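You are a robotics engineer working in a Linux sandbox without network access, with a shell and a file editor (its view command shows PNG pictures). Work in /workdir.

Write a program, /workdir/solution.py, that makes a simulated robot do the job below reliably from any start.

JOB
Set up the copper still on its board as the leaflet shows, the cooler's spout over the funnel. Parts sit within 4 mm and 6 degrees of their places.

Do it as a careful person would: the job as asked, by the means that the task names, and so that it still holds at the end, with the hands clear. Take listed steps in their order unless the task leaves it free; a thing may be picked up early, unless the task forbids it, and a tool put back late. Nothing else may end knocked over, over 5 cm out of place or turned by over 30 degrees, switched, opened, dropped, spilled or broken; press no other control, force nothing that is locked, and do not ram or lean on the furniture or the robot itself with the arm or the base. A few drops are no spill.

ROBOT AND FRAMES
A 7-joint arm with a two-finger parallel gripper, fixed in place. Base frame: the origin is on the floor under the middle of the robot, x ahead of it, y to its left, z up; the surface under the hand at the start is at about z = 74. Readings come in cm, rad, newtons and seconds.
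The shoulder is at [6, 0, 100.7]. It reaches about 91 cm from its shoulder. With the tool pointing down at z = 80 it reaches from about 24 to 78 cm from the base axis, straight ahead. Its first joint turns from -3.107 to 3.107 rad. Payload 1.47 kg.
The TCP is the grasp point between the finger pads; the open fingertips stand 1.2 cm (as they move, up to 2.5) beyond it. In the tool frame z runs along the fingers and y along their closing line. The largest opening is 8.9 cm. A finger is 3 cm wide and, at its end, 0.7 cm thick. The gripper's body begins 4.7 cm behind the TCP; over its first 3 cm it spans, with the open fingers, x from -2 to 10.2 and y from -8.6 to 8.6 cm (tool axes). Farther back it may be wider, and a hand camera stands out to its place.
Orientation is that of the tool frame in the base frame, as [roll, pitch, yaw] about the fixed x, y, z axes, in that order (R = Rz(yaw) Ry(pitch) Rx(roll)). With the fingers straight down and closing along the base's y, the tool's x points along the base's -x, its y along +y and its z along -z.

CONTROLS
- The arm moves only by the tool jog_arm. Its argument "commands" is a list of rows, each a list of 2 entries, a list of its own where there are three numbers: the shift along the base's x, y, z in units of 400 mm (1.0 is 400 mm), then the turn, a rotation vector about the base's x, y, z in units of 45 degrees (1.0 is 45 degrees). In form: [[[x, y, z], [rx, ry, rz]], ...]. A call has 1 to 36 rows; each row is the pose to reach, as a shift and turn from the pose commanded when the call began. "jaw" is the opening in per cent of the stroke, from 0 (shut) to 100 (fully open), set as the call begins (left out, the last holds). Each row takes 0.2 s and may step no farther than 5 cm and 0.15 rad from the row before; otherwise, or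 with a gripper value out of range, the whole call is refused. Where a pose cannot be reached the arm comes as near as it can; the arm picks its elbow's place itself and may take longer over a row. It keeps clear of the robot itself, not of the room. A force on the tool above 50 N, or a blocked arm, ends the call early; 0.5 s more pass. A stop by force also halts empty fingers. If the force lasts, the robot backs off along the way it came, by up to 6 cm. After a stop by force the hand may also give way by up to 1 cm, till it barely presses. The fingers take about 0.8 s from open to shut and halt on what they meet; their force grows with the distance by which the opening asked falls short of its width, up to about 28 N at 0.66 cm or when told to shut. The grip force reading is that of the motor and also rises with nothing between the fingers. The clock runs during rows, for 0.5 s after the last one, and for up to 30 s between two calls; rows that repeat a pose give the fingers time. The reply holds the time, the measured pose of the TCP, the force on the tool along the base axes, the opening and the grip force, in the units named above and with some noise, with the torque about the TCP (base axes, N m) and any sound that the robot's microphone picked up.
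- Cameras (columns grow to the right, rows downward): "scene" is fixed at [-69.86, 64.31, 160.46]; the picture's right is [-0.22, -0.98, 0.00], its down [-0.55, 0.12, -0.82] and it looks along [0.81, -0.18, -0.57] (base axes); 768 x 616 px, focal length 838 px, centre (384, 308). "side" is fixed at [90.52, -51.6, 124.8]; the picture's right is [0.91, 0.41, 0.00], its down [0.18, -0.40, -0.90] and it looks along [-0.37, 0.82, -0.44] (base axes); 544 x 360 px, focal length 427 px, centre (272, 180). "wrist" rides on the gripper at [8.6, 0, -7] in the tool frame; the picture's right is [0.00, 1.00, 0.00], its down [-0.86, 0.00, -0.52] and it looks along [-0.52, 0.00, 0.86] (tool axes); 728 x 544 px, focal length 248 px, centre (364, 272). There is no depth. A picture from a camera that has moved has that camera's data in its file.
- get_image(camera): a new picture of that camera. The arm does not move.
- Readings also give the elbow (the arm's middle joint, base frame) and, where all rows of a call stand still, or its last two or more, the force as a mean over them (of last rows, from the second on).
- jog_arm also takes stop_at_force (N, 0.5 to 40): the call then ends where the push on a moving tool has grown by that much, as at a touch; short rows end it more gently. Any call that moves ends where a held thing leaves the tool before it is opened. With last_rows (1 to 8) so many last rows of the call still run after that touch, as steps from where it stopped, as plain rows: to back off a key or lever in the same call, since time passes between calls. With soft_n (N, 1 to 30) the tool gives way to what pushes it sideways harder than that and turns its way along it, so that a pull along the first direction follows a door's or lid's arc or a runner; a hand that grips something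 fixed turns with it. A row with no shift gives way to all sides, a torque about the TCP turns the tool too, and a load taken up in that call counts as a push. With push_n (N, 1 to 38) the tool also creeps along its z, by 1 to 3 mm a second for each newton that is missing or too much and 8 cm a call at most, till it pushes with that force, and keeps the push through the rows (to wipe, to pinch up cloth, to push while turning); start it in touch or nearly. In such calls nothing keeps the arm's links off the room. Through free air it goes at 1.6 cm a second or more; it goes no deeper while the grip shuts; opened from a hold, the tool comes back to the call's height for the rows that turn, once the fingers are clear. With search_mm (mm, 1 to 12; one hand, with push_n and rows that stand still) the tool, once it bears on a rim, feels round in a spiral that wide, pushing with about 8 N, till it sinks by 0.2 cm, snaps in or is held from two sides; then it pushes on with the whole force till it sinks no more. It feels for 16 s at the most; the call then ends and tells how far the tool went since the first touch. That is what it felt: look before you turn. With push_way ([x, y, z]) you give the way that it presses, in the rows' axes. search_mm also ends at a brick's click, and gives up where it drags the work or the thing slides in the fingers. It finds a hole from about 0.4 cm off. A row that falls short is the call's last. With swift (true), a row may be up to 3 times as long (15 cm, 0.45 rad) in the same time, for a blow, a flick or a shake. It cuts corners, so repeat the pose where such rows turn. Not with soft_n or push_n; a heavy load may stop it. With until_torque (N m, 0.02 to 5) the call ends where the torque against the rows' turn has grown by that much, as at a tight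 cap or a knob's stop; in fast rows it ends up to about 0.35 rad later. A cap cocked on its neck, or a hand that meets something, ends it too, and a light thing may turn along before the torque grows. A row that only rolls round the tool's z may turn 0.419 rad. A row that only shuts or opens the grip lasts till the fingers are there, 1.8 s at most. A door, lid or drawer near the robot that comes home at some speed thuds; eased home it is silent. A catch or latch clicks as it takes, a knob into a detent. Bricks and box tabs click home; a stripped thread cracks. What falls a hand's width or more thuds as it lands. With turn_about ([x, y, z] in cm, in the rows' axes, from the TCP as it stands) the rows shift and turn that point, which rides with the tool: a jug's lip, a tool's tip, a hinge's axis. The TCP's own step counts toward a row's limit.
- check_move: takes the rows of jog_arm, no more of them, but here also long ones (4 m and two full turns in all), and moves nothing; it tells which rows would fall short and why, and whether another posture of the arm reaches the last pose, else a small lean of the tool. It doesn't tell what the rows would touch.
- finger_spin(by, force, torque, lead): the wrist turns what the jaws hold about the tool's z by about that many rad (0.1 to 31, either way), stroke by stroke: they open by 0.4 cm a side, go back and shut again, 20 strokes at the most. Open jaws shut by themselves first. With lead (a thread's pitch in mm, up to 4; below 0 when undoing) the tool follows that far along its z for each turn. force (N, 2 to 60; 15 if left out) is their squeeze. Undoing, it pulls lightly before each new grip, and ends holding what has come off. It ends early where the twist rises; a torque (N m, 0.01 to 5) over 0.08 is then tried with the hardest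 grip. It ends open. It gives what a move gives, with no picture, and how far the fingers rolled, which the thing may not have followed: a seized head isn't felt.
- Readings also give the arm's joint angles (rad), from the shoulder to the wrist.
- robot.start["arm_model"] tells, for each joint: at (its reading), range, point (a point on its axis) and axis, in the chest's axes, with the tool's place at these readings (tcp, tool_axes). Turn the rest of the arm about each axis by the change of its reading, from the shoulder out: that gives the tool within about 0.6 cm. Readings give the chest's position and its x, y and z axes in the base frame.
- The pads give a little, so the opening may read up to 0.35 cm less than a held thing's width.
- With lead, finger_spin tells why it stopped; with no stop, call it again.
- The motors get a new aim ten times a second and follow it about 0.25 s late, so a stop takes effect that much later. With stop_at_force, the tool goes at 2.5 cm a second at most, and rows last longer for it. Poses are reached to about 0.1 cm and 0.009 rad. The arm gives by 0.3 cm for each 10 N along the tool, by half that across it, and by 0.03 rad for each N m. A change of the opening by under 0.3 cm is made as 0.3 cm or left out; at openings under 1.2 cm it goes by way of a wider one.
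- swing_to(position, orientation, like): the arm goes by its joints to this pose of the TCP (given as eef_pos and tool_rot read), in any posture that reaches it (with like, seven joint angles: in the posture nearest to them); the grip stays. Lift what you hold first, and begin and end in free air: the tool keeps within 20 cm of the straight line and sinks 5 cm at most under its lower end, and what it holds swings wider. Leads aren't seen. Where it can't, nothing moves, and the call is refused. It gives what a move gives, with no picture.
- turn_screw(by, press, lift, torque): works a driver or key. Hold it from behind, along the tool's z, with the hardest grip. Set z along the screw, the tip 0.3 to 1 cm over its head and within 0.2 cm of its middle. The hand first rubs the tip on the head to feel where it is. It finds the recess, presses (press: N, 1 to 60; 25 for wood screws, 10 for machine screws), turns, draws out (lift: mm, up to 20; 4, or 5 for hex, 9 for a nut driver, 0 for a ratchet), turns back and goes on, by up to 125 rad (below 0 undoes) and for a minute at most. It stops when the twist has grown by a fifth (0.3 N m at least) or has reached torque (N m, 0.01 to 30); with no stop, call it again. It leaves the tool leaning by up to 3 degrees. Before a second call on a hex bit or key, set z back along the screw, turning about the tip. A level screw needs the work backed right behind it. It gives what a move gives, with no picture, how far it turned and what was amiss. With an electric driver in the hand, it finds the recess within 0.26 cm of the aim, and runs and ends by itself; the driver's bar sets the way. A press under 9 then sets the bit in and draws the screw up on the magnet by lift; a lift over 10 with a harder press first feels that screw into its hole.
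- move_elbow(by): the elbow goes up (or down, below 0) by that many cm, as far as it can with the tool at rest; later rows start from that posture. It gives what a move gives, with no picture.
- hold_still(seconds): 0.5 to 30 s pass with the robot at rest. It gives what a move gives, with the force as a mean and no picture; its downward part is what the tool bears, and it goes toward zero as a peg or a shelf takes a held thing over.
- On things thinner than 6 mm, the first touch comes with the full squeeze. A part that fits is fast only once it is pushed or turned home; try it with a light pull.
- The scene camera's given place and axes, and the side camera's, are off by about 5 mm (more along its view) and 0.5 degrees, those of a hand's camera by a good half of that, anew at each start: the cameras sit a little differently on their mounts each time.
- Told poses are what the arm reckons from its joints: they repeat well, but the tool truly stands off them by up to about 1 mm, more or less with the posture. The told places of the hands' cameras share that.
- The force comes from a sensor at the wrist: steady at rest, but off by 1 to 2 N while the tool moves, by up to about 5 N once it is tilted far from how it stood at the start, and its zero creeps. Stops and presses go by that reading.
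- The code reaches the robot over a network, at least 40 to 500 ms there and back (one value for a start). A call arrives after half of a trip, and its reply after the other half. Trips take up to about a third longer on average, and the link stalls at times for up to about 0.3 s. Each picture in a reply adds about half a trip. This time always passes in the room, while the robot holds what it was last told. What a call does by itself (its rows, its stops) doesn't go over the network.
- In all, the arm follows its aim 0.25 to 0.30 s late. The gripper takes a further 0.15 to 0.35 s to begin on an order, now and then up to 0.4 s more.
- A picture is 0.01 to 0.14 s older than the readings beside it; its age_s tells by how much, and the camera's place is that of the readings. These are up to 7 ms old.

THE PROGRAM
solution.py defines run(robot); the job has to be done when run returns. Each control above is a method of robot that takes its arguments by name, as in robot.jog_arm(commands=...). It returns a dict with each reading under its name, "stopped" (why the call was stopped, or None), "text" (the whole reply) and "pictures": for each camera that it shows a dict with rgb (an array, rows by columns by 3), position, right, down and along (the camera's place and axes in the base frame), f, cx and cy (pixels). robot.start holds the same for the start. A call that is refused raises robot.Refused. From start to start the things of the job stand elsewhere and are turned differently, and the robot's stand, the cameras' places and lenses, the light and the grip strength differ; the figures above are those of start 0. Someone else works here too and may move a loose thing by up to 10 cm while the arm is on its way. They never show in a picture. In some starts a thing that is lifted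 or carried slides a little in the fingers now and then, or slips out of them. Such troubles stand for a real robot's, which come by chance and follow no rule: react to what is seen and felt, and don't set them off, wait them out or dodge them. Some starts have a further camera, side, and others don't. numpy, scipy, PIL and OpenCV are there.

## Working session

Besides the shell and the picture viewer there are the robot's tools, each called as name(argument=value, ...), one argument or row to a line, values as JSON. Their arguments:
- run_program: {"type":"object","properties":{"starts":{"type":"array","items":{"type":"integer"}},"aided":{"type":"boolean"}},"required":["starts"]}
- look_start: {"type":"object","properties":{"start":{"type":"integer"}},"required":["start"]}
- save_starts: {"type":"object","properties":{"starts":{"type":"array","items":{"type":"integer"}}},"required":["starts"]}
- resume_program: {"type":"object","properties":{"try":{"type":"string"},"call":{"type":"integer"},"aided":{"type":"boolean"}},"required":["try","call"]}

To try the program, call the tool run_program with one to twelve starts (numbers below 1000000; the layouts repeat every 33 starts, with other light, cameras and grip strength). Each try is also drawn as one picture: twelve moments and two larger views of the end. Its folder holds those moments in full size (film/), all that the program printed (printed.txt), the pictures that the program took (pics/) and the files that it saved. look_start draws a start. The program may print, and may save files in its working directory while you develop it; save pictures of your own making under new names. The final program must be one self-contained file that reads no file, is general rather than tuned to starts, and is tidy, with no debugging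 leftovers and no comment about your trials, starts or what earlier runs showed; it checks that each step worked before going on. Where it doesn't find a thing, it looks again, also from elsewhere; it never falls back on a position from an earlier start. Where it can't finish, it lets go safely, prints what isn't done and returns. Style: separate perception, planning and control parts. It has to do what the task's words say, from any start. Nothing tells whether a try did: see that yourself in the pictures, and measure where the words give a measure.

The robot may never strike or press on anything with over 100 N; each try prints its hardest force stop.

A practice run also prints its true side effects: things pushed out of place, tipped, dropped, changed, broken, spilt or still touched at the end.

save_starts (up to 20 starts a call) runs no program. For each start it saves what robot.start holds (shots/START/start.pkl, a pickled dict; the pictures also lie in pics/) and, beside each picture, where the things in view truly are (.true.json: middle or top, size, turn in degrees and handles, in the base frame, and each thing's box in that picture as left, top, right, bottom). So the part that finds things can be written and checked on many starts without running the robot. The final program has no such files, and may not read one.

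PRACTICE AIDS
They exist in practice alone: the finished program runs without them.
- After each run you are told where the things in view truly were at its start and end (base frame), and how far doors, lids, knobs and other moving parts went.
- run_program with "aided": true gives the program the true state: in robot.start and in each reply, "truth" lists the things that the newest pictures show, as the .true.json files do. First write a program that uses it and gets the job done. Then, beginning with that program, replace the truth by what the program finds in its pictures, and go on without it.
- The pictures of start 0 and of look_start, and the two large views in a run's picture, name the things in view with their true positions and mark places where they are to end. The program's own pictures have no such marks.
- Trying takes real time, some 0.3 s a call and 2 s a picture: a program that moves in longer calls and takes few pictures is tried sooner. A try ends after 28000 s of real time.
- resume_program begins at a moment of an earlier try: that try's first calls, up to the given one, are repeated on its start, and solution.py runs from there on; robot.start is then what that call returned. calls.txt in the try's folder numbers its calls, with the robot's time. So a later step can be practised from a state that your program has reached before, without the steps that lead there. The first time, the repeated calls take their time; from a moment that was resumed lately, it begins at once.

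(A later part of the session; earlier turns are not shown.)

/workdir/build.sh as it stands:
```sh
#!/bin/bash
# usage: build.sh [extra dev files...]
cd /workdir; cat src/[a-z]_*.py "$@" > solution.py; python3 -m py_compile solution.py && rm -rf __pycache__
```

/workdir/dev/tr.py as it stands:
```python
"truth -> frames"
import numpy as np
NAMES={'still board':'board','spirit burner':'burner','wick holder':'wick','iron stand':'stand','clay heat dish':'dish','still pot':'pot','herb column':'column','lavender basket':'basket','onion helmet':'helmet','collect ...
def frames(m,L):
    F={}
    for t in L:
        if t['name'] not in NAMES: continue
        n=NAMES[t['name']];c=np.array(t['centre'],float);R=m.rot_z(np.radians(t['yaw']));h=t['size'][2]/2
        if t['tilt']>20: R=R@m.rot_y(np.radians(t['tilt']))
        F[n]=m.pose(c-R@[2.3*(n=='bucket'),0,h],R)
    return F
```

```bash
cd /workdir; cat src/e_find.py
```

```text
SURE = 0.68
LIKELY = 0.47
GONE = 0.33
SWIVELS = {'stand': np.pi / 4, 'bucket': np.pi}
SEARCH_ORDER = (('board', 'leaflet', 'pedestal', 'dish'), ('pot', 'bucket', 'stand', 'cradle', 'pipe'),
                ('helmet', 'coil', 'column', 'burner', 'basket', 'flask', 'rack', 'funnel', 'thermometer', 'wick'))


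class Overview:
    """The colours in several pictures, laid over a square of the bench, in which things are sought."""

    def __init__(self, pictures, middle, reach, cell=0.5):
        self.pictures, self.cell = pictures, cell
        side = steps(reach, cell)
        self.form = (len(side), len(side))
        self.places = grid(side + middle[0], side + middle[1], [BENCH])
        self.open = [picture.usable.copy() for picture in pictures]
        self._pixels, self._layers = {}, {}

    def explain(self, shape, frame):
        """Leaves out the pixels that show a thing that is known."""
        points = apply(frame, shape.skin(0.6)[0])
        for picture, mask in zip(self.pictures, self.open):
            shown = points[picture.shows(points)]
            radii = 0.5 * picture.focal / apply(inverse(picture.frame), shown)[:, 2]
            for (u, v), radius in zip(picture.project(shown), radii):
                cv2.circle(mask, (round(u), round(v)), round(float(np.clip(radius, 1, 30))), 0, -1)
        self._layers = {}

    def _samples(self, colour, height):
        """For each picture and each cell at this height: the likeness to the colour, and whether it is shown."""
        if height not in self._pixels:
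            self._pixels[height] = [picture.pixels(picture.project(self.places + height * UP)) for picture in self.pictures]
        pixels = self._pixels[height]
        return (np.float32([picture.likeness(colour)[at] for picture, at in zip(self.pictures, pixels)]) / 127,
                np.float32([mask.ravel()[at] for mask, at in zip(self.open, pixels)]))

    def layer(self, colour, height):
        """How much each cell at this height has the colour, over all the pictures that show it."""
        if (colour, height) not in self._layers:
            likeness, shown = self._samples(colour, height)
            self._layers[colour, height] = ((likeness * shown).sum(0) / (shown.sum(0) + 1.0)).reshape(self.form)
        return self._layers[colour, height]

    def clear_layer(self, colour, floor):
        """How much each cell looks like bare bench or board, or at least unlike the colour, in its barest picture."""
        if ('clear', colour, floor) not in self._layers:
            bare, shown = self._samples('wood' if floor > 1 else 'bench', floor)
            clear = np.maximum(bare, -0.7 * self._samples(colour, floor)[0] - 0.1)
            self._layers['clear', colour, floor] = (np.where(shown, clear, -1).max(0) * shown.any(0)).reshape(self.form)
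        return self._layers['clear', colour, floor]

    def _mean_over(self, layers, offsets):
        """For each cell, the mean of the layers at these offsets from it."""
        total = np.zeros(self.form, np.float32)
        rows, cols = self.form
        for layer, (i, j) in zip(layers, np.round(offsets[:, :2] / self.cell).astype(int)):
            if abs(i) < rows and abs(j) < cols:
                total[max(-i, 0):rows - max(i, 0), max(-j, 0):cols - max(j, 0)] += \
                    layer[max(i, 0):rows + min(i, 0), max(j, 0):cols + min(j, 0)]
        return total.ravel() / len(offsets)

    def scores(self, shape, rest, floor):
        """How well the colours fit a thing that rests like this, with its middle over each cell and bare floor round it."""
        points, normals, colours = shape.skin(shape.grain)
        outer = (normals @ rest[2, :3] > -0.3) & (points @ rest[2, :3] < 12)
        outer[outer] = ~shape.hides((points + 0.1 * normals)[outer], apply(inverse(rest), 200 * UP), 0.3)
        points = apply(rest, points) - apply(rest, shape.middle) * [1, 1, 0]
        heights = np.round((points[outer, 2] + floor) / 0.7) * 0.7
        inside = self._mean_over([self.layer(*key) for key in zip(colours[outer], heights)], points[outer])
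        foot = outline_of((points[points[:, 2] < 8, None] + circle(1.0, 0, 8)).reshape(-1, 3))
        halo = along_outline(foot, shape.grain)
        names, counts = np.unique(colours[outer], return_counts=True)
        return inside + 0.5 * self._mean_over([self.clear_layer(names[counts.argmax()], floor)] * len(halo), halo)

    def bench_outline(self):
        """The outline of all that looks like bare bench."""
        grey = np.uint8((self.layer('bench', 0) > 0.25) & (np.linalg.norm(self.places[:, :2], axis=1) > 27).reshape(self.form))
        grey = cv2.morphologyEx(grey, cv2.MORPH_OPEN, np.ones((round(3 / self.cell),) * 2, np.uint8))
        labels = cv2.connectedComponents(cv2.dilate(grey, np.ones((round(12 / self.cell),) * 2, np.uint8)))[1].ravel()
        largest = 1 + np.argmax(np.bincount(labels, minlength=2)[1:])
        return outline_of(self.places[(labels == largest) & (grey.ravel() > 0)])

    def spots(self, shape, rests, floors, count):
        """The likeliest spots, each with its score and with the poses there, the likeliest first.

        `floors` is the height of what a thing would rest on in each cell, or NaN.
        """
        scores = np.full((len(rests), len(floors)), -np.inf, np.float32)
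        for floor in np.unique(floors[np.isfinite(floors)]):
            for row, rest in zip(scores, rests):
                row[floors == floor] = self.scores(shape, rest, floor)[floors == floor]
        for index in best_apart(self.places, scores.max(0), count, 1.5 + 0.5 * shape.size):
            near = np.flatnonzero(np.linalg.norm(self.places - self.places[index], axis=1) < 1.6)
            cells, best = near[scores[:, near].argmax(1)], scores[:, near].max(1)
            yield best.max(), [shifted(rests[k], self.places[cells[k]] + floors[cells[k]] * UP - apply(rests[k], shape.middle) * [1, 1, 0])
                               for k in np.argsort(-best) if best[k] > best.max() - 0.45 / np.sqrt(shape.size)]


def all_yaws(name, rests):
    """The rests at as many turns about the vertical as it takes to tell them apart."""
    turned_rests = []
    for rest in rests:
        on_end = abs(rest[2, 2]) > 0.99
        count = 1 if on_end and (name in SWIVELS or not has_yaw(name)) else max(5 * SHAPES[name].size, 16)
        turned_rests += [pose(rotation=rot_z(a)) @ rest for a in 2 * np.pi * spread(count)]
    return turned_rests


def depth_in(outline, places):
    """For each place, how far it lies inside a convex outline."""
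    sides = unit(np.roll(outline, -1, 0) - outline)
    offsets = places[:, None, :2] - outline
    return (sides[:, 0] * offsets[..., 1] - sides[:, 1] * offsets[..., 0]).min(1)


def outline_of(places):
    return cv2.convexHull(np.float32(places[:, :2]))[:, 0]


def over(name, things, places):
    """For each place, whether it lies over the board or the rack."""
    if name not in things:
        return np.zeros(len(places), bool)
    return SHAPES[name].distance(apply(inverse(things[name]), places) * [1, 1, 0] + 0.5 * UP) < 0


def in_range(places, beyond):
    distance = np.linalg.norm(places[:, :2] - SHOULDER[:2], axis=1)
    return (distance > 14) & (distance < 91 + beyond)


class Watch:
    """Keeps track of where the things are.

    `field` outlines what looks like the bench, `bench` the part of it that is known to bear things.
    """

    def __init__(self, tool, raw):
        self.mount = Mount(inverse(tool) @ camera_pose(raw))
        self.things, self.certainty = {}, {}
        self.field = self.bench = None

    def board_bearing(self, scene):
        """Roughly where the board lies, as seen from the shoulder."""
        overview = Overview([Picture(scene, Mount())], SHOULDER, 95, 1.0)
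        floors = np.where(in_range(overview.places, 0), 0, np.nan)
        _, frames = next(overview.spots(SHAPES['board'], all_yaws('board', [np.eye(4)])[::2], floors, 1))
        return heading(frames[0][:3, 3] - SHOULDER)

    def fit(self, name, frame, pictures, reach=1.2):
        """Fits a thing near this pose, resting as the pose has it; legs and a spout are sought anew in several pictures only."""
        shape, blockers = SHAPES[name], blockers_of(self.things, name, frame)
        pictures = best_views(pictures, shape, frame)
        tipped = 0.08 * (0.05 < lean_of(frame) < 3.1)
        freedom = [0.3, 0.3, 0.02 + tipped, tipped, tipped, 0.1 * (has_yaw(name) or tipped > 0)]
        sighting = track(shape, frame, pictures, shifted(frame, grid(*[steps(reach, reach / 7)] * 2, [0])), freedom, blockers)
        if name in SWIVELS and len(pictures) > 1:
            sighting = refine(shape, swivel(shape, sighting.frame, pictures, SWIVELS[name], blockers), pictures, freedom, blockers, reaches=(2, 1.5))
            body, limbs = shape.body_and_limbs
            seen = refine(limbs, sighting.frame, pictures, np.zeros(6), [*blockers, (body, sighting.frame)], reaches=(1.5,))
            sighting.support = min(sighting.support, 0.3 + seen.support)
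        sighting.colour = colour_match(shape, sighting.frame, pictures, blockers)
        return sighting

    def follow(self, name, pictures, reach=1.2):
        return self.fit(name, self.things[name], pictures, reach)

    def at_seat(self, name, seat, pictures):
        """The best fit of a part that sits in its seat, or askew on the seat's rim."""
        level = self.fit(name, seat, pictures, 0.4)
        if level.score > SURE:
            return level
        shape, blockers = SHAPES[name], blockers_of(self.things, name, seat)
        tilts = [turned(seat, rot_of([x, y, 0]), seat[:3, 3]) for x, y in grid(steps(0.36, 0.12), steps(0.36, 0.12))]
        options = np.vstack([shifted(tilted, grid(steps(0.8, 0.4), steps(0.8, 0.4), np.arange(0, 1.7, 0.4))) for tilted in tilts])
        pictures = best_views(pictures, shape, seat)
        askew = track(shape, seat, pictures, options, [0.3, 0.3, 0.3, 0.08, 0.08, 0.05 * has_yaw(name)], blockers)
        askew.colour = colour_match(shape, askew.frame, pictures, blockers)
        return askew if askew.score > max(level.score + 0.12, LIKELY) else level

    def is_free(self, name, frame):
        """Whether no other thing takes up the room of this one."""
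        points = apply(frame, SHAPES[name].skin(1.0)[0])
        return all(SHAPES[other].distance(apply(inverse(place), points)).min() > -0.6
                   for other, place in self.things.items() if other not in (name, 'board', 'rack', 'cradle', 'leaflet'))

    def _fits_at(self, name, frames, pictures):
        """Fits the few poses at one spot whose outlines the pictures show best."""
        shape = SHAPES[name]
        reach = max(1.2, 0.13 * shape.size)
        if len(frames) > 3:
            pictures, shifts = best_views(pictures, shape, frames[0]), grid(*[steps(reach, reach / 4)] * 2, [0])
            frames = sorted(frames[:60], key=lambda frame: -edge_scores(shape, frame, pictures, shifted(frame, shifts), slack=1).max())
        return [self.fit(name, frame, pictures, reach) for frame in frames[:3]]

    def seek(self, name, overview, rests, on_board):
        """The best sighting of a thing anywhere in the overview, in any of these rests."""
        shape, places = SHAPES[name], overview.places
        floors = np.where(over('board', self.things, places), 1.55 if on_board else np.nan, 0.4 * over('rack', self.things, places))
        floors[~in_range(places, 0.6 * shape.size) | (depth_in(self.field, places) < -1)] = np.nan
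        best, top = Sighting(), -1
        for score, frames in overview.spots(shape, all_yaws(name, rests), floors, 5):
            top = max(top, score)
            if score < top - (0.05 if best.score > SURE else 0.3):
                break
            for sighting in self._fits_at(name, frames, overview.pictures):
                if sighting.score > best.score and self.is_free(name, sighting.frame):
                    best = sighting
        return best

    def _sight(self, name, overview, any_way, on_board):
        """The best sighting of a thing: as it usually stands, or else, with `any_way`, tipped over."""
        if name != 'pipe':
            best = self.seek(name, overview, [pose(0.4 * UP * (name == 'cradle'))], on_board)
        else:
            best = self.fit(name, self.things['cradle'], overview.pictures) if 'cradle' in self.things else Sighting()
        if any_way and name in STEP_OF and best.score < SURE:
            tipped = self.seek(name, overview, rests_of(name), on_board)
            best = tipped if tipped.score > best.score + 0.04 else best
        return best

    def find(self, names, pictures, middle, reach, any_way=True, on_board=False):
        """Seeks these things round a place, and notes those that it finds."""
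        overview = Overview(pictures, middle, reach, 0.5 if min(SHAPES[name].size for name in names) < 5 else 1.0)
        self.forget(*names)
        for name, frame in without(self.things, 'board', 'rack').items():
            overview.explain(SHAPES[name], frame)
        for name in names:
            best = self._sight(name, overview, any_way, on_board)
            if best.score > LIKELY - 0.12 * (not any_way):
                self.note(name, best)
                if name not in ('board', 'rack', 'cradle'):
                    overview.explain(SHAPES[name], best.frame)

    def note(self, name, sighting):
        self.things[name], self.certainty[name] = sighting.frame, sighting.score

    @property
    def missing(self):
        return [name for group in SEARCH_ORDER for name in group if name not in self.things]

    def forget(self, *names):
        self.things = without(self.things, *names)

    def find_all(self, pictures, middle):
        """Finds the things, the plainest first, and with them how the camera sits."""
        self.field = Overview(pictures, middle, 75, 1.0).bench_outline()
        for group in SEARCH_ORDER:
            self.find(group, pictures, middle, 66, any_way=group is SEARCH_ORDER[-1])
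            if self.things:
                self.things = calibrate(self.things, pictures, self.mount)
                for picture in pictures:
                    picture.mask_hand()
        for name in list(self.things):
            self.certainty[name] = self.follow(name, pictures, 0.3).score
            if self.certainty[name] < LIKELY:
                self.forget(name)
        feet = [apply(frame, SHAPES[name].skin(1.0)[0]) for name, frame in self.things.items() if self.certainty[name] > SURE]
        self.bench = outline_of(np.vstack([middle] + [points[points[:, 2] < BENCH + 1] for points in feet]))

    def check(self, name, pictures):
        """The sighting of a thing where it is thought to be, or None if the pictures show too little of that place."""
        shape, frame, blockers = SHAPES[name], self.things[name], blockers_of(self.things, name)
        clear = []
        for picture in best_views(pictures, shape, frame):
            if picture.shows(apply(frame, shape.skin(2 * shape.grain)[0])).mean() > 0.4:
                outline = apply(frame, shape.outline(apply(inverse(frame), picture.eye), shape.size / 15)[0])
                if in_sight(picture, outline, blockers).mean() > 0.55:
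                    clear.append(picture)
        if not clear:
            return None
        sighting = refine(shape, frame, clear, [0.1, 0.1, 0.02, 0, 0, 0.01 * has_yaw(name)], blockers, reaches=(3, 1.5))
        sighting.colour = colour_match(shape, sighting.frame, clear, blockers)
        return sighting if sighting.count >= 25 else None

    def gone(self, pictures, names):
        """Those of the things that the pictures show not to be where they were."""
        sightings = {name: self.check(name, pictures) for name in names}
        return [name for name, sighting in sightings.items() if sighting and sighting.score < GONE]

    def in_hand(self, step, picture, grasp):
        """Fits the held part, which may have slid or swung in the fingers since it was grasped.

        One picture hardly tells a slide from a swing, so each counts only where it fits clearly better.
        """
        self.things[step.part] = frame = picture.tool @ inverse(grasp)
        shape, axes, loose = SHAPES[step.part], picture.tool[:3, :3], step.grip.pinch or step.grip.spins == 1
        hold = {'axes': axes, 'pivot': apply(grasp, [0, 0, fingertip(step.grip.width) - 1.2])}
        firm = np.array([0.2, 0.08 if step.grip.pinch else 0.03, 0.05, 0.05 if loose else 0.008, 0.008, 0.04 if loose else 0.008])
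        best = refine(shape, frame, [picture], firm, **hold)
        slides = grid(steps(0.8, 0.2), [0], np.arange(-0.6, 2.1, 0.2)) @ axes.T
        for turns, extra, margin in (([(0, 0, 0)], [0.1, 0, 0.3, 0, 0, 0], 0.11),
                                     (grid(steps(0.36 * loose, 0.12), steps(0.36, 0.12), [0]), [0.1, 0, 0.3, 0.03 * loose, 0.06, 0], 0.2)):
            swung = [turned(frame, rot_of(axes @ turn), apply(frame, hold['pivot'])) for turn in turns]
            fit = track(shape, frame, [picture], np.vstack([shifted(each, slides) for each in swung]), firm + extra, **hold)
            best = fit if fit.support > best.support + margin else best
        return best

    def settle(self, name, picture):
        """Corrects a thing's place by a little, if the picture shows enough of it."""
        freedom = [0.04, 0.04, 0.01, 0, 0, 0.003 * has_yaw(name)]
        fit = refine(SHAPES[name], self.things[name], [picture], freedom, blockers_of(self.things, name))
        if fit.count > 25 and fit.support > 0.45:
            self.things[name] = fit.frame
        return fit
```

```bash
cd /workdir; cat src/f_plan.py
```

```text
# ======================================================================================
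# Planning
# ======================================================================================

TILTS = np.radians([0, 10, -10, 20, -20, 30, -30, 38, 45, -45, 52, 60, -60, 68, -68, 78])
STAND_OFF = 7.0
LIFT = 3.0
ROUTE_MARGIN = 2.5
LEAST_GAP = 0.28
PLACE_TOLERANCE = 0.4
TURN_TOLERANCE = np.radians(4.5)
FREE_HEIGHT = BENCH + 17


def seat_of(step, things):
    """Where a part has to go, given where the things under it truly are."""
    if step.spot is not None:
        return step.spot
    seat = things['board'] @ pose(step.place)
    if step.part == 'pipe':
        head, foot = apply(things['helmet'], [0, 0, 7.4]), apply(things['coil'], [0, 0, 11.6])
        return pose(np.r_[(head + foot)[:2] / 2, seat[2, 3]], rot_z(heading(foot - head)))
    if step.base != 'board':
        socket = apply(things[step.base], np.subtract(step.place, STEP_OF[step.base].place))
        off = (socket - seat[:3, 3])[:2]
        seat[:2, 3] += unit(off) * max(0.0, np.linalg.norm(off) - step.play)
    return seat


def misfit(step, things):
    """How far a part is from its place, as a share of what is allowed."""
    if any(name not in things for name in (step.part, 'board', *step.bases)):
        return np.inf
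    error = inverse(seat_of(step, things)) @ things[step.part]
    turn = abs(yaw_of(error)) if step.grip.fold == 1 else 0.0
    return max(np.linalg.norm(error[:3, 3]) / PLACE_TOLERANCE, max(lean_of(error), turn) / TURN_TOLERANCE)


def steps_left(things, lenient=()):
    """The steps whose parts are not in place, or rest on parts that are not."""
    left = []
    for step in STEPS:
        if misfit(step, things) > 1 + (step.part in lenient) or any(other.part in step.bases for other in left):
            left.append(step)
    return left


def gaps(things, points, horizon=3.0):
    """For each point, the distance to the bench or the nearest thing, up to `horizon`."""
    flat = points.reshape(-1, 3)
    nearest = np.minimum(flat[:, 2] - BENCH, horizon)
    low, high = flat.min(0) - horizon, flat.max(0) + horizon
    for name, frame in things.items():
        shape = SHAPES[name]
        middle = apply(frame, shape.middle)
        if np.linalg.norm(middle - np.clip(middle, low, high)) < shape.size:
            near = np.flatnonzero(((flat - middle) ** 2).sum(1) < (shape.size + horizon) ** 2)
            nearest[near] = np.minimum(nearest[near], shape.distance(apply(inverse(frame), flat[near])))
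    return nearest.reshape(points.shape[:-1])


def finger_gap(things, tools, opening):
    return gaps(things, apply_each(tools, finger_points(opening, links=False)), 1.2).min(-1)


def robot_gap(things, tools, joints, opening, load=None):
    """For each pose, how far the hand, the arm and the load (points in the tool frame) are from everything."""
    points = finger_points(opening) if load is None else np.vstack([finger_points(opening), load])
    spheres, radii = arm_spheres(joints)
    return np.min([gaps(things, apply_each(tools, points)).min(1),
                   gaps(things, apply_each(tools, BODY_POINTS), 3.4).min(1) - 0.3,
                   (gaps(things, spheres, 11.0) - radii).min(1)], axis=0)


def backed_off(tools, by):
    return shifted(tools, -by * tools[..., :3, 2])


def separation(a, b):
    """The distance and the angle between two poses."""
    return np.linalg.norm(a[:3, 3] - b[:3, 3]), np.linalg.norm(vector_of(b[:3, :3] @ a[:3, :3].T))


class Line:
    """A straight move of the tool."""

    def __init__(self, start, end):
        self.start, self.end = start, end

    def at(self, share):
        turn = vector_of(self.end[:3, :3] @ self.start[:3, :3].T)
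        return pose(self.start[:3, 3] * (1 - share) + self.end[:3, 3] * share, rot_of(turn * share) @ self.start[:3, :3])

    def count(self, step, turn):
        """How many steps of at most this length and this turn the move takes."""
        marks = [self.at(share) for share in np.linspace(0, 1, 7)]
        parts = np.array([separation(a, b) for a, b in zip(marks, marks[1:])])
        return max(1, int(np.ceil(6 * (parts / [step, turn]).max())))

    def sampled(self, step=2.0, turn=0.12):
        return np.array([self.at(share) for share in np.linspace(0, 1, self.count(step, turn) + 1)])


class Sweep(Line):
    """A move that goes round the shoulder and keeps an upright load upright."""

    def __init__(self, start, end):
        super().__init__(start, end)
        self.first, self.last = to_polar(start), to_polar(end)

    def at(self, share):
        return from_polar(self.first * (1 - share) + self.last * share)


def plan_line(things, start, end, joints, opening, least=LEAST_GAP / 2):
    """The joint angles at the end of a straight move, or None if the move is not free."""
    tools = Line(start, end).sampled(1.2)
    track = joints_along(tools, joints)
    if track is None or robot_gap(things, tools, track, opening).min() < least:
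        return None
    return track[-1]


def route_options(start, end, lowest):
    """Ways from one pose to another, the shortest first: up, across and down."""
    first, last = to_polar(start), to_polar(end)
    options = []
    for height in np.arange(max(min(first[2], last[2]), lowest), 126, 3.0):
        for reach in (95, 76, 66, 56, 46):
            if reach < 95 and reach > max(first[1], last[1]):
                continue
            vias = [np.r_[p[0], np.clip(p[1], 30 if reach < 95 else 0, reach), max(p[2], height), p[3:]] for p in (first, last)]
            marks = [start, from_polar(vias[0]), from_polar(vias[1]), end]
            length = sum(separation(a, b)[0] for a, b in zip(marks, marks[1:]))
            options.append((length + 0.2 * height, marks))
    for _, marks in sorted(options, key=lambda option: option[0]):
        yield [Sweep(a, b) for a, b in zip(marks, marks[1:]) if max(separation(a, b)) > 0.01]


def plan_route(things, start, end, joints, opening, load=None, lowest=0.0):
    """Free sweeps between two poses and the joint angles after them, or None."""
    ends = np.array([start, end])
    hand = np.vstack([finger_points(opening), BODY_POINTS] + ([] if load is None else [load]))
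    end_gaps = robot_gap(things, ends, np.array([joints, usual_joints(ends[1:])[0][0]]), opening, load)
    if max(separation(start, end)) <= 0.01:
        return [], joints
    for legs in route_options(start, end, lowest):
        tools = np.vstack([leg.sampled() for leg in legs])
        away = np.linalg.norm(tools[:, None, :2, 3] - ends[:, :2, 3], axis=2)
        needed = np.minimum((end_gaps - 0.4 * np.abs(end_gaps) + 0.25 * away).min(1), ROUTE_MARGIN)
        if (gaps(things, apply_each(tools, hand)).min(1) < needed).any():
            continue
        track = joints_along(tools, joints)
        if track is not None and (robot_gap(things, tools, track, opening, load) >= needed).all():
            return legs, track[-1]
    return None


def open_width(grip, spare):
    return min(grip.width + 2 * spare, FULL_OPENING)


def attitudes(grip):
    """The tool's possible orientations on a part, each with a cost, the best first."""
    found = []
    for tilt in TILTS:
        for roll in grip.rolls:
            for flip in (0, np.pi) if grip.fold < SPINS or grip.pinch else (0,):
                rotation = rot_of(np.multiply(grip.roll_axis, roll)) @ rot_y(-tilt) @ DOWN @ rot_z(flip)
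                camera_low = max(0.0, -rotation[2, 0])
                found.append((abs(tilt) * (2.2 if grip.pinch else 1.2) + camera_low + 1.5 * abs(roll - grip.rolls[0]), rotation))
    return sorted(found, key=lambda attitude: attitude[0])


def grasps_at(step, rotation):
    """The tool poses on a part that have this orientation, with a cost for a poor hold, the best first."""
    grip, tip = step.grip, fingertip(step.grip.width)
    band = np.linspace(*grip.band, 16)
    spots = grid([0] if grip.pinch or grip.spins == 1 else steps(1.0, 0.5), np.arange(0.1, 2.3, 0.15))
    grasps = poses(band.mean(0) - np.c_[spots[:, 0], 0 * spots[:, 0], tip - spots[:, 1]] @ rotation.T, rotation)
    sinks = np.arange(0, 2.01, 0.1)
    local = ((band - sinks[:, None, None] * UP)[None] - grasps[:, None, None, :3, 3]) @ rotation
    borne = (np.abs(local[..., 0]) < PAD_HALF_WIDTH - 0.1) & (local[..., 2] < tip - 0.1) & (local[..., 2] > tip - 3.0)
    length = borne[:, 0].mean(1) * np.linalg.norm(band[-1] - band[0])
    depth = borne.any(2).mean(1)
    cost = 1.5 * np.maximum(0, 1 - length / 1.2) + 1.5 * (1 - depth) + 0.15 * np.abs(spots[:, 0]) + 0.02 * spots[:, 1]
    free = length > 0.3
    fingers = finger_points(grip.width)
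    hand = np.vstack([fingers + np.sign(fingers) * [0, 0.6 if grip.pinch else 0.2, 0],
                      finger_points(open_width(grip, 0.9)), BODY_POINTS])
    grasps = pose(rotation=rot_z(grip.phase)) @ grasps
    free &= SHAPES[step.part].distance(apply_each(grasps, hand)).min(1) > 0.13
    order = [index for index in np.argsort(cost) if free[index]]
    return grasps[order], cost[order]


def posture_costs(things, tools, rise, opening):
    """For each tool pose: how awkward it is to get there, to rise and to back off; infinite where it cannot."""
    marks = np.vstack([tools, backed_off(tools, STAND_OFF), shifted(tools, rise * UP)])
    joints, reached = usual_joints(marks)
    cost = (0.12 * np.abs(joints[:, 6]) + 0.25 * np.abs(joints[:, 4]) + 0.6 * np.maximum(0, np.abs(joints[:, 6]) - 2.0)
            + 2.0 * np.maximum(0, 0.85 - joints[:, 3]) + 2.0 * np.maximum(0, joints[:, 3] - 2.9))
    reached &= np.abs([to_polar(tool)[3] for tool in marks]) < 2.9
    spheres, radii = arm_spheres(joints)
    gap = np.minimum(gaps(things, apply_each(marks, BODY_POINTS)).min(1) - 0.3, (gaps(things, spheres, 10.0) - radii).min(1))
    gap = np.minimum(gap, gaps(things, apply_each(marks, finger_points(opening)[-60:])).min(1) + 1.0)
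    cost += 0.5 * np.maximum(0, 2.0 - gap)
    return np.where(reached & (gap > 0.3), cost, np.inf).reshape(3, -1).max(0)


def crowding_costs(things, tools, grip):
    """A cost for fingers that come close to other things; infinite where they would touch."""
    gap = np.minimum(finger_gap(things, tools, grip.width), finger_gap(things, tools, open_width(grip, 0.5)))
    room = finger_gap(things, tools, open_width(grip, 0.9))
    return np.where(gap > LEAST_GAP, 0.25 * (2.4 - gap - room) + 2.0 * np.maximum(0, 0.45 - gap), np.inf)


@dataclass
class Transfer:
    """How a part is moved: the tool's poses where it is taken and where it is let go."""
    step: Step
    pick: np.ndarray
    place: np.ndarray
    grasp: np.ndarray
    opening: float = 0.0
    route: list = None

    @property
    def goal(self):
        return self.place @ inverse(self.grasp)

    def regrasp(self, grasp):
        self.place, self.grasp = self.goal @ grasp, grasp


def lift_of(step, things):
    """How far the part is raised straight up when it is taken."""
    home = STEP_OF[step.part]
    seated = np.linalg.norm(things[step.part][:2, 3] - apply(things['board'], home.place)[:2]) < 4
    return home.rise if seated else LIFT


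def transfer_options(step, things):
    """Pairs of a way to take the part and a way to set it down, the best first."""
    grip, others = step.grip, without(things, step.part)
    ends = ((things[step.part], lift_of(step, things)), (seat_of(step, things), step.rise))
    turns = poses(np.zeros((grip.spins, 3)), [rot_z(a) for a in 2 * np.pi * np.arange(grip.spins) / grip.spins])
    index = np.arange(grip.spins)
    matching = np.where((index[:, None] - index) * grip.fold % grip.spins == 0, 0, np.inf)
    options = []
    for base_cost, rotation in attitudes(grip):
        while options and options[0][0] < base_cost + 1.0:
            yield options.pop(0)[1]
        grasps, hold_costs = grasps_at(step, rotation)
        if not len(grasps):
            continue
        sides = []
        for frame, height in ends:
            tools = frame @ turns @ grasps[:, None]
            costs = np.tile(posture_costs(others, tools[0], height, grip.width), (len(grasps), 1))
            usable = np.isfinite(costs[0])
            if not usable.any():
                break
            costs[:, usable] += crowding_costs(others, tools[:, usable], grip)
            sides.append((tools, costs))
        else:
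            (picks, pick_costs), (places, place_costs) = sides
            total = base_cost + hold_costs[:, None, None] + pick_costs[:, :, None] + place_costs[:, None] + matching
            for _ in range(6):
                g, i, j = np.unravel_index(np.argmin(total), total.shape)
                if np.isfinite(total[g, i, j]):
                    options.append((total[g, i, j], Transfer(step, picks[g, i], places[g, j], turns[i] @ grasps[g])))
                    total[:, i] += 0.3
                    total[:, :, j] += 0.3
                    total[:, i, j] = np.inf
            options.sort(key=lambda option: option[0])
    yield from (option[1] for option in options)


def load_points(part, grasp):
    return apply(inverse(grasp), SHAPES[part].skin(1.3)[0])


def widest_opening(things, tool, grip):
    """As wide an opening as the things around the fingers leave room for."""
    tools = np.array([backed_off(tool, by) for by in (0, 1.5, 3)])
    widths = [open_width(grip, spare) for spare in ((0.45,) if grip.deeper else (1.2, 0.9, 0.7, 0.5))]
    room = [min(finger_gap(things, tools, width).min(), 0.6) for width in widths]
    return next(width for width, gap in zip(widths, room) if gap >= max(room) - 0.1)


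def can_set_down(transfer, things, tool, joints):
    """Whether the held part can be carried from this pose to its place, and let go there."""
    step = transfer.step
    hover = shifted(transfer.place, step.rise * UP)
    way = plan_route(things, tool, hover, joints, step.grip.width, load_points(step.part, transfer.grasp))
    at = way if way is None else plan_line(things, hover, transfer.place, way[1], step.grip.width)
    clear = backed_off(transfer.place, STAND_OFF)
    return at is not None and plan_line(things, transfer.place, clear, at, open_width(step.grip, 0.5)) is not None


def plan_transfer(step, things, tool, joints, tries=40):
    """The best transfer of which every move is free, or None."""
    others = without(things, step.part)
    for transfer, _ in zip(transfer_options(step, things), range(tries)):
        transfer.opening = widest_opening(others, transfer.pick, step.grip)
        ready, lifted = backed_off(transfer.pick, STAND_OFF), shifted(transfer.pick, lift_of(step, things) * UP)
        way = plan_route(things, tool, ready, joints, transfer.opening, lowest=FREE_HEIGHT)
        if way is None:
            continue
        transfer.route, at = way
        at = plan_line(others, ready, transfer.pick, at, transfer.opening)
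        at = at if at is None else plan_line(others, transfer.pick, lifted, at, step.grip.width)
        if at is not None and can_set_down(transfer, others, lifted, at):
            return transfer
    return None


def built_before(step, things):
    """Where the things will be when it is this step's turn."""
    return {**things, **{earlier.part: things['board'] @ pose(earlier.place) for earlier in STEPS[:STEPS.index(STEP_OF[step.part])]}}


def free_spots(part, things, bench, near, rest=np.eye(4)):
    """Poses in which a part can stand on the bench with room round it, the handiest first."""
    if part == 'pipe':
        return [things['cradle']] if 'cradle' in things else []
    places = grid(*[middle + steps(64, 2.0) for middle in SHOULDER[:2]], [BENCH + 9])
    distance = np.linalg.norm(places[:, :2] - SHOULDER[:2], axis=1)
    places = places[(distance > 32) & (distance < 62) & (depth_in(bench, places) > 0.7 * SHAPES[part].size)]
    taken = np.vstack([apply(frame, SHAPES[name].skin(2.0)[0]) for name, frame in things.items()])
    room = np.array([np.linalg.norm(taken[:, :2] - place[:2], axis=1).min() for place in places]) - SHAPES[part].size
    places, room = places[room > 1.5] * [1, 1, 0] + BENCH * UP, room[room > 1.5]
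    merit = np.minimum(room, 8) - 0.1 * np.linalg.norm(places[:, :2] - near[:2], axis=1)
    return [shifted(rest, places[index]) for index in best_apart(places, merit, 3, 12)]


def plan_aside(part, things, bench, tool, joints, helps, rests=(np.eye(4),)):
    """A transfer that sets a part aside so that `helps` holds for the things afterwards, or None."""
    step = STEP_OF[part]
    for rest in rests:
        for spot in free_spots(part, things, bench, things[part][:3, 3], rest):
            free_turn = part != 'pipe' and (step.grip.fold == 1 or lean_of(rest) > 0.1)
            for yaw in np.arange(6 if free_turn else 1) * np.pi / 3:
                goal = turned(spot, rot_z(yaw), spot[:3, 3])
                transfer = plan_transfer(step.aside(goal), things, tool, joints, 12)
                if transfer is not None and helps({**things, part: goal}):
                    return transfer
    return None


def can_do(step, things):
    """Whether a step could be done with the things standing like this."""
    tool = from_polar([heading(things[step.part][:3, 3] - SHOULDER), 40, BENCH + 42, 0, 0, 0])
    return plan_transfer(step, things, tool, usual_joints(tool[None])[0][0], 20) is not None


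def plan_next(step, things, bench, tool, joints):
    """The transfer that does a step; else one that clears a neighbour away or gives the part a better stand."""
    transfer = plan_transfer(step, things, tool, joints)
    place = things[step.part][:3, 3]
    loose = {other.part: np.linalg.norm(things[other.part][:3, 3] - place) - SHAPES[other.part].size
             for other in steps_left(things) if other.part != step.part and other.part in things}
    near = [name for name in sorted(loose, key=loose.get) if loose[name] < 12][:4]
    for group in [[name] for name in near] + [near[:count] for count in range(2, len(near) + 1)]:
        if transfer is None and can_do(step, without(things, *group)):
            transfer = plan_aside(group[0], things, bench, tool, joints, lambda later: can_do(step, without(later, *group[1:])))
    return transfer or plan_aside(step.part, things, bench, tool, joints, lambda later: can_do(step, later),
                                  [np.eye(4), *rests_of(step.part)])


def plan_early(step, things, bench, tool, joints):
    """A transfer that fetches a part now if the still, as it grows, would bar the way to it; else None."""
    def in_reach(now):
        return can_do(step, built_before(step, now))

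    far = np.linalg.norm(things[step.part][:2, 3] - SHOULDER[:2]) > 60
    return plan_aside(step.part, things, bench, tool, joints, in_reach) if far and not in_reach(things) else None


def plan_set_down(transfer, things, bench, tool, joints):
    """A transfer that leaves the part in the hand on a free spot, or None."""
    step, grasp = transfer.step, transfer.grasp
    for spot in free_spots(step.part, things, bench, tool[:3, 3]):
        yaws = [0] if step.part == 'pipe' else steps(np.pi, np.pi / 8)
        goals = np.array([turned(spot, rot_z(yaw), spot[:3, 3]) for yaw in yaws])
        costs = posture_costs(things, goals @ grasp, LIFT, step.grip.width) + crowding_costs(things, goals @ grasp, step.grip)
        for index in np.argsort(costs)[:3]:
            option = Transfer(step.aside(goals[index]), transfer.pick, goals[index] @ grasp, grasp)
            if np.isfinite(costs[index]) and can_set_down(option, things, tool, joints):
                return option
    return None


def survey_views(bearing, side):
    """Polar poses from which the camera sees the whole bench, round the board's bearing."""
    rows = [(-0.6, 57, 104, 0, -0.55), (0, 57, 104, 0, -0.55), (0.6, 57, 104, 0, -0.55), (0.65, 35, 102, 0, -0.4),
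            (0, 33, 102, 0, -0.4), (-0.65, 35, 102, 0, -0.4), (0, 48, 97, -1.9, -0.1), (0, 48, 97, 1.9, -0.1)]
    return [np.array([bearing + side * offset, distance, height, side * twist, 0, lean]) for offset, distance, height, twist, lean in rows]


def other_views(bearing):
    """Polar poses that look at the bench from elsewhere and from nearer."""
    rows = [(offset, 34, 95, twist, -0.3) for offset, twist in ((-1.1, 0), (-0.65, 1.2), (-0.2, -1.2), (0.2, 1.2), (0.65, -1.2), (1.1, 0))]
    rows += [(offset, 62, 102, 0, -0.5) for offset in (1.0, 0.3, -0.3, -1.0)]
    return [np.array([bearing + offset, distance, height, twist, 0, lean]) for offset, distance, height, twist, lean in rows]


def views_of(place, height=19.0):
    """Polar poses that look at one place from three sides."""
    bearing, distance = heading(place - SHOULDER), np.linalg.norm(place[:2] - SHOULDER[:2])
    top = place[2] + height
    if distance > 64:
        lean = -0.35 - np.arctan2(distance - 62, 30)
        return [np.array([bearing + side * 0.2, 62, top + 3, -side * 0.5, 0, lean]) for side in (0, 1, -1)]
    return [np.array([bearing, max(distance + 2, 31), top, twist, 0, -0.35]) for twist in (0, 1.5, -1.5)]


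def plan_view(things, view, tool, joints, opening):
    """A way to a polar pose, or to the lowest free one above it; None if there is none."""
    for rise in np.arange(0, 25, 3.0):
        goal = from_polar(view + [0, 0, rise, 0, 0, 0])
        posture, reached = usual_joints(goal[None])
        if reached[0] and robot_gap(things, goal[None], posture, opening)[0] > 2.9:
            way = plan_route(things, tool, goal, joints, opening, lowest=FREE_HEIGHT)
            if way is not None:
                return way[0]
    return None
```

```bash
cd /workdir; ./build.sh dev/hooks.py
```

```text
(no output)
```

run_program(
  starts=[3,7,10,11],
  aided=true,
)

```text
start 3: the program ran to its end; ended at 125 s after 29 calls; force stops 0; side effects: none; picture: runs/016_start3/film.png
truly, at the start (base frame, cm): still board middle [67.6, 27.6, 75.1], turned -42.0 degrees; spirit burner middle [48.3, 26.9, 76.1], turned -46.0 degrees; wick holder middle [66.5, -7.8, 75.7], turned 79.0 degrees; iron stand middle [46.2, 51.7, 77.9], turned 136.0 degrees; clay heat dish middle [26.8, 46.8, 75.0], turned 105.0 degrees; still pot middle [34.9, 30.6, 78.2], turned -45.0 degrees; herb column middle [53.8, 18.2, 76.9], turned -31.0 degrees; lavender basket middle [59.2, 12.0, 77.0], turned -46.0 degrees; onion helmet middle [65.9, 5.9, 77.7], turned 157.0 degrees; collecting flask middle [56.2, 1.9, 76.8], turned 40.0 degrees; enamel funnel middle [44.9, 10.2, 75.9], turned -17.0 degrees; cooler pedestal middle [93.0, 10.5, 78.6], turned 135.0 degrees; cooler bucket middle [82.1, -0.3, 78.3], turned -26.0 degrees; cooling coil middle [76.4, -12.7, 79.8], turned 53.0 degrees; swan neck pipe middle [90.7, -9.7, 80.1], turned -135.0 degrees; dial thermometer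 middle [40.4, 41.7, 75.7], turned -105.0 degrees
truly, at the end (base frame, cm): still board middle [67.6, 27.6, 75.1], turned -42.0 degrees; spirit burner middle [42.9, 25.6, 76.1], turned -43.0 degrees; wick holder middle [66.5, -7.8, 75.7], turned 79.0 degrees; iron stand middle [46.2, 51.7, 77.9], turned 136.0 degrees; clay heat dish middle [26.8, 46.8, 75.0], turned 105.0 degrees; still pot middle [34.9, 30.6, 78.2], turned -45.0 degrees; herb column middle [53.8, 18.2, 76.9], turned -31.0 degrees; lavender basket middle [59.2, 12.0, 77.0], turned -46.0 degrees; onion helmet middle [65.9, 5.9, 77.7], turned 157.0 degrees; collecting flask middle [56.2, 1.9, 76.8], turned 40.0 degrees; enamel funnel middle [44.9, 10.2, 75.9], turned -17.0 degrees; cooler pedestal middle [93.0, 10.5, 78.6], turned 135.0 degrees; cooler bucket middle [82.1, -0.3, 78.3], turned -26.0 degrees; cooling coil middle [76.4, -12.7, 79.8], turned 53.0 degrees; swan neck pipe middle [90.7, -9.7, 80.1], turned -135.0 degrees; dial thermometer middle [40.4, 41.7, 75.7], turned -105.0 degrees
Setback: the burner is not where it was. [call 20 pic 9]
Stopped: the burner cannot be reached. [call 29 pic 12]
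Not done: burner, wick, stand, dish, pot, column, basket, helmet, flask, funnel, pedestal, bucket, coil, pipe, thermometer. [call 29 pic 12]
real 283s [call 29 pic 12]

start 7: the program ran to its end; ended at 480 s after 149 calls; force stops 0; side effects: none; picture: runs/016_start7/film.png
truly, at the start (base frame, cm): still board middle [59.1, -24.4, 75.1], turned -90.0 degrees; spirit burner middle [46.5, -9.5, 76.1], turned -92.0 degrees; wick holder middle [35.6, -37.3, 75.7], turned 177.0 degrees; iron stand middle [66.1, 7.8, 77.9], turned -95.0 degrees; clay heat dish middle [51.8, 23.4, 75.0], turned -84.0 degrees; still pot middle [39.2, 3.5, 78.2], turned 134.0 degrees; herb column middle [44.0, -19.5, 76.9], turned 109.0 degrees; lavender basket middle [32.4, -44.6, 77.0], turned 113.0 degrees; onion helmet middle [43.0, -29.5, 77.7], turned -5.0 degrees; collecting flask middle [42.2, -40.7, 76.8], turned 19.0 degrees; enamel funnel middle [31.2, -9.2, 75.9], turned 96.0 degrees; cooler pedestal middle [63.7, -55.9, 78.6], turned -104.0 degrees; cooler bucket middle [50.3, -53.5, 78.3], turned -89.0 degrees; cooling coil middle [37.8, -56.3, 79.8], turned 158.0 degrees; swan neck pipe middle [47.2, -66.0, 80.1], turned 180.0 degrees; dial thermometer middle [39.6, -11.6, 75.7], turned -148.0 degrees
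truly, at the end (base frame, cm): still board middle [59.1, -24.4, 75.1], turned -90.0 degrees; spirit burner middle [59.3, -12.0, 77.7], turned -91.0 degrees; wick holder middle [59.3, -12.0, 80.1], turned -138.0 degrees; iron stand middle [59.2, -11.8, 79.5], turned -90.0 degrees; clay heat dish middle [59.3, -11.9, 83.8], turned -145.0 degrees; still pot middle [59.2, -12.0, 88.0], turned 119.0 degrees; herb column middle [59.2, -12.0, 93.9], turned 171.0 degrees; lavender basket middle [59.2, -12.0, 95.6], turned 157.0 degrees; onion helmet middle [43.0, -30.8, 77.7], turned -7.0 degrees; collecting flask middle [42.2, -40.7, 76.8], turned 19.0 degrees; enamel funnel middle [31.2, -9.2, 75.9], turned 96.0 degrees; cooler pedestal middle [63.7, -55.9, 78.6], turned -104.0 degrees; cooler bucket middle [50.3, -53.5, 78.3], turned -89.0 degrees; cooling coil middle [37.8, -56.3, 79.8], turned 158.0 degrees; swan neck pipe middle [47.2, -66.0, 80.1], turned 180.0 degrees; dial thermometer middle [39.6, -11.6, 75.7], turned -148.0 degrees
Setback: the arm did not get through (stopped in row 7: the held thing left the tool; the commanded pose is now the measured one). [call 82 pic 25]
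Setback: the column has slipped. [call 82 pic 25]
Setback: the column has slipped. [call 83 pic 25]
Stopped: the helmet cannot be reached. [call 149 pic 51]
Not done: helmet, flask, funnel, pedestal, bucket, coil, pipe, thermometer. [call 149 pic 51]
real 789s [call 149 pic 51]

start 10: the program ran to its end; ended at 93 s after 25 calls; force stops 0; side effects: none; picture: runs/016_start10/film.png
truly, at the start (base frame, cm): still board middle [59.4, 26.8, 75.1], turned -44.0 degrees; spirit burner middle [39.1, 25.1, 76.1], turned 104.0 degrees; wick holder middle [56.9, -9.2, 75.7], turned -146.0 degrees; iron stand middle [37.4, 45.5, 77.9], turned -44.0 degrees; clay heat dish middle [14.8, 45.5, 75.0], turned -150.0 degrees; still pot middle [28.4, 31.5, 78.2], turned -45.0 degrees; herb column middle [46.5, 19.3, 76.9], turned -45.0 degrees; lavender basket middle [53.7, 14.9, 77.0], turned 127.0 degrees; onion helmet middle [58.8, 7.5, 77.7], turned -30.0 degrees; collecting flask middle [61.1, -4.1, 76.8], turned 56.0 degrees; enamel funnel middle [48.6, 3.9, 75.9], turned -1.0 degrees; cooler pedestal middle [86.0, 10.5, 78.6], turned 71.0 degrees; cooler bucket middle [78.1, -0.5, 78.3], turned -45.0 degrees; cooling coil middle [71.0, -10.4, 79.8], turned 18.0 degrees; swan neck pipe middle [83.6, -9.7, 80.1], turned -135.0 degrees; dial thermometer middle [42.6, 14.1, 75.7], turned -165.0 degrees
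truly, at the end (base frame, cm): still board middle [59.4, 26.8, 75.1], turned -44.0 degrees; spirit burner middle [39.1, 25.1, 76.1], turned 104.0 degrees; wick holder middle [56.9, -9.2, 75.7], turned -146.0 degrees; iron stand middle [37.4, 45.5, 77.9], turned -44.0 degrees; clay heat dish middle [14.8, 45.5, 75.0], turned -150.0 degrees; still pot middle [28.4, 31.5, 78.2], turned -45.0 degrees; herb column middle [46.5, 19.3, 76.9], turned -45.0 degrees; lavender basket middle [53.7, 14.9, 77.0], turned 127.0 degrees; onion helmet middle [58.8, 7.5, 77.7], turned -30.0 degrees; collecting flask middle [61.1, -4.1, 76.8], turned 56.0 degrees; enamel funnel middle [48.6, 3.9, 75.9], turned -1.0 degrees; cooler pedestal middle [86.0, 10.5, 78.6], turned 71.0 degrees; cooler bucket middle [78.1, -0.5, 78.3], turned -45.0 degrees; cooling coil middle [71.0, -10.4, 79.8], turned 18.0 degrees; swan neck pipe middle [83.6, -9.7, 80.1], turned -135.0 degrees; dial thermometer middle [42.6, 14.1, 75.7], turned -165.0 degrees
Setback: the arm did not get through (None). [call 25 pic 11]
Stopped: the burner cannot be reached. [call 25 pic 11]
Not done: burner, wick, stand, dish, pot, column, basket, helmet, flask, funnel, pedestal, bucket, coil, pipe, thermometer. [call 25 pic 11]
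real 552s [call 25 pic 11]

start 11: the program ran to its end; ended at 642 s after 215 calls; force stops 0; side effects: none; picture: runs/016_start11/film.png
truly, at the start (base frame, cm): still board middle [65.0, 24.1, 75.1], turned -40.0 degrees; spirit burner middle [41.3, 24.9, 76.1], turned 55.0 degrees; wick holder middle [54.1, -2.6, 75.7], turned 40.0 degrees; iron stand middle [61.5, 53.1, 77.9], turned -51.0 degrees; clay heat dish middle [28.4, 55.1, 75.0], turned 167.0 degrees; still pot middle [29.9, 31.0, 78.2], turned -45.0 degrees; herb column middle [47.9, 15.0, 76.9], turned 46.0 degrees; lavender basket middle [57.8, 12.5, 77.0], turned -132.0 degrees; onion helmet middle [61.2, 4.6, 77.7], turned -43.0 degrees; collecting flask middle [64.0, -8.5, 76.8], turned 167.0 degrees; enamel funnel middle [35.6, 16.3, 75.9], turned -163.0 degrees; cooler pedestal middle [89.9, 3.0, 78.6], turned -9.0 degrees; cooler bucket middle [78.3, -6.0, 78.3], turned -45.0 degrees; cooling coil middle [71.8, -17.7, 79.8], turned -33.0 degrees; swan neck pipe middle [87.1, -13.3, 80.1], turned -135.0 degrees; dial thermometer middle [47.3, 45.2, 75.7], turned -88.0 degrees
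truly, at the end (base frame, cm): still board middle [65.0, 24.1, 75.1], turned -40.0 degrees; spirit burner middle [55.5, 32.3, 77.7], turned 46.0 degrees; wick holder middle [55.5, 32.3, 80.1], turned 75.0 degrees; iron stand middle [55.5, 32.0, 79.5], turned -40.0 degrees; clay heat dish middle [55.5, 32.0, 83.8], turned 64.0 degrees; still pot middle [55.5, 32.1, 88.0], turned -55.0 degrees; herb column middle [55.5, 32.2, 93.9], turned 66.0 degrees; lavender basket middle [55.5, 32.1, 95.6], turned -112.0 degrees; onion helmet middle [55.5, 32.2, 99.3], turned -9.0 degrees; collecting flask middle [76.9, 13.9, 78.4], turned -174.0 degrees; enamel funnel middle [77.0, 14.0, 81.6], turned -107.0 degrees; cooler pedestal middle [70.4, 19.5, 80.2], turned 11.0 degrees; cooler bucket middle [72.3, 18.1, 88.5], turned -37.0 degrees; cooling coil middle [70.5, 19.5, 91.1], turned 2.0 degrees; swan neck pipe middle [63.0, 25.9, 101.4], turned -40.0 degrees; dial thermometer middle [55.5, 32.1, 106.5], turned -143.0 degrees
Setback: not where it was: the coil. [call 202 pic 61]
Stopped: the coil cannot be reached. [call 215 pic 66]
Not done: coil, pipe, thermometer. [call 215 pic 66]
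real 1042s [call 215 pic 66]
```

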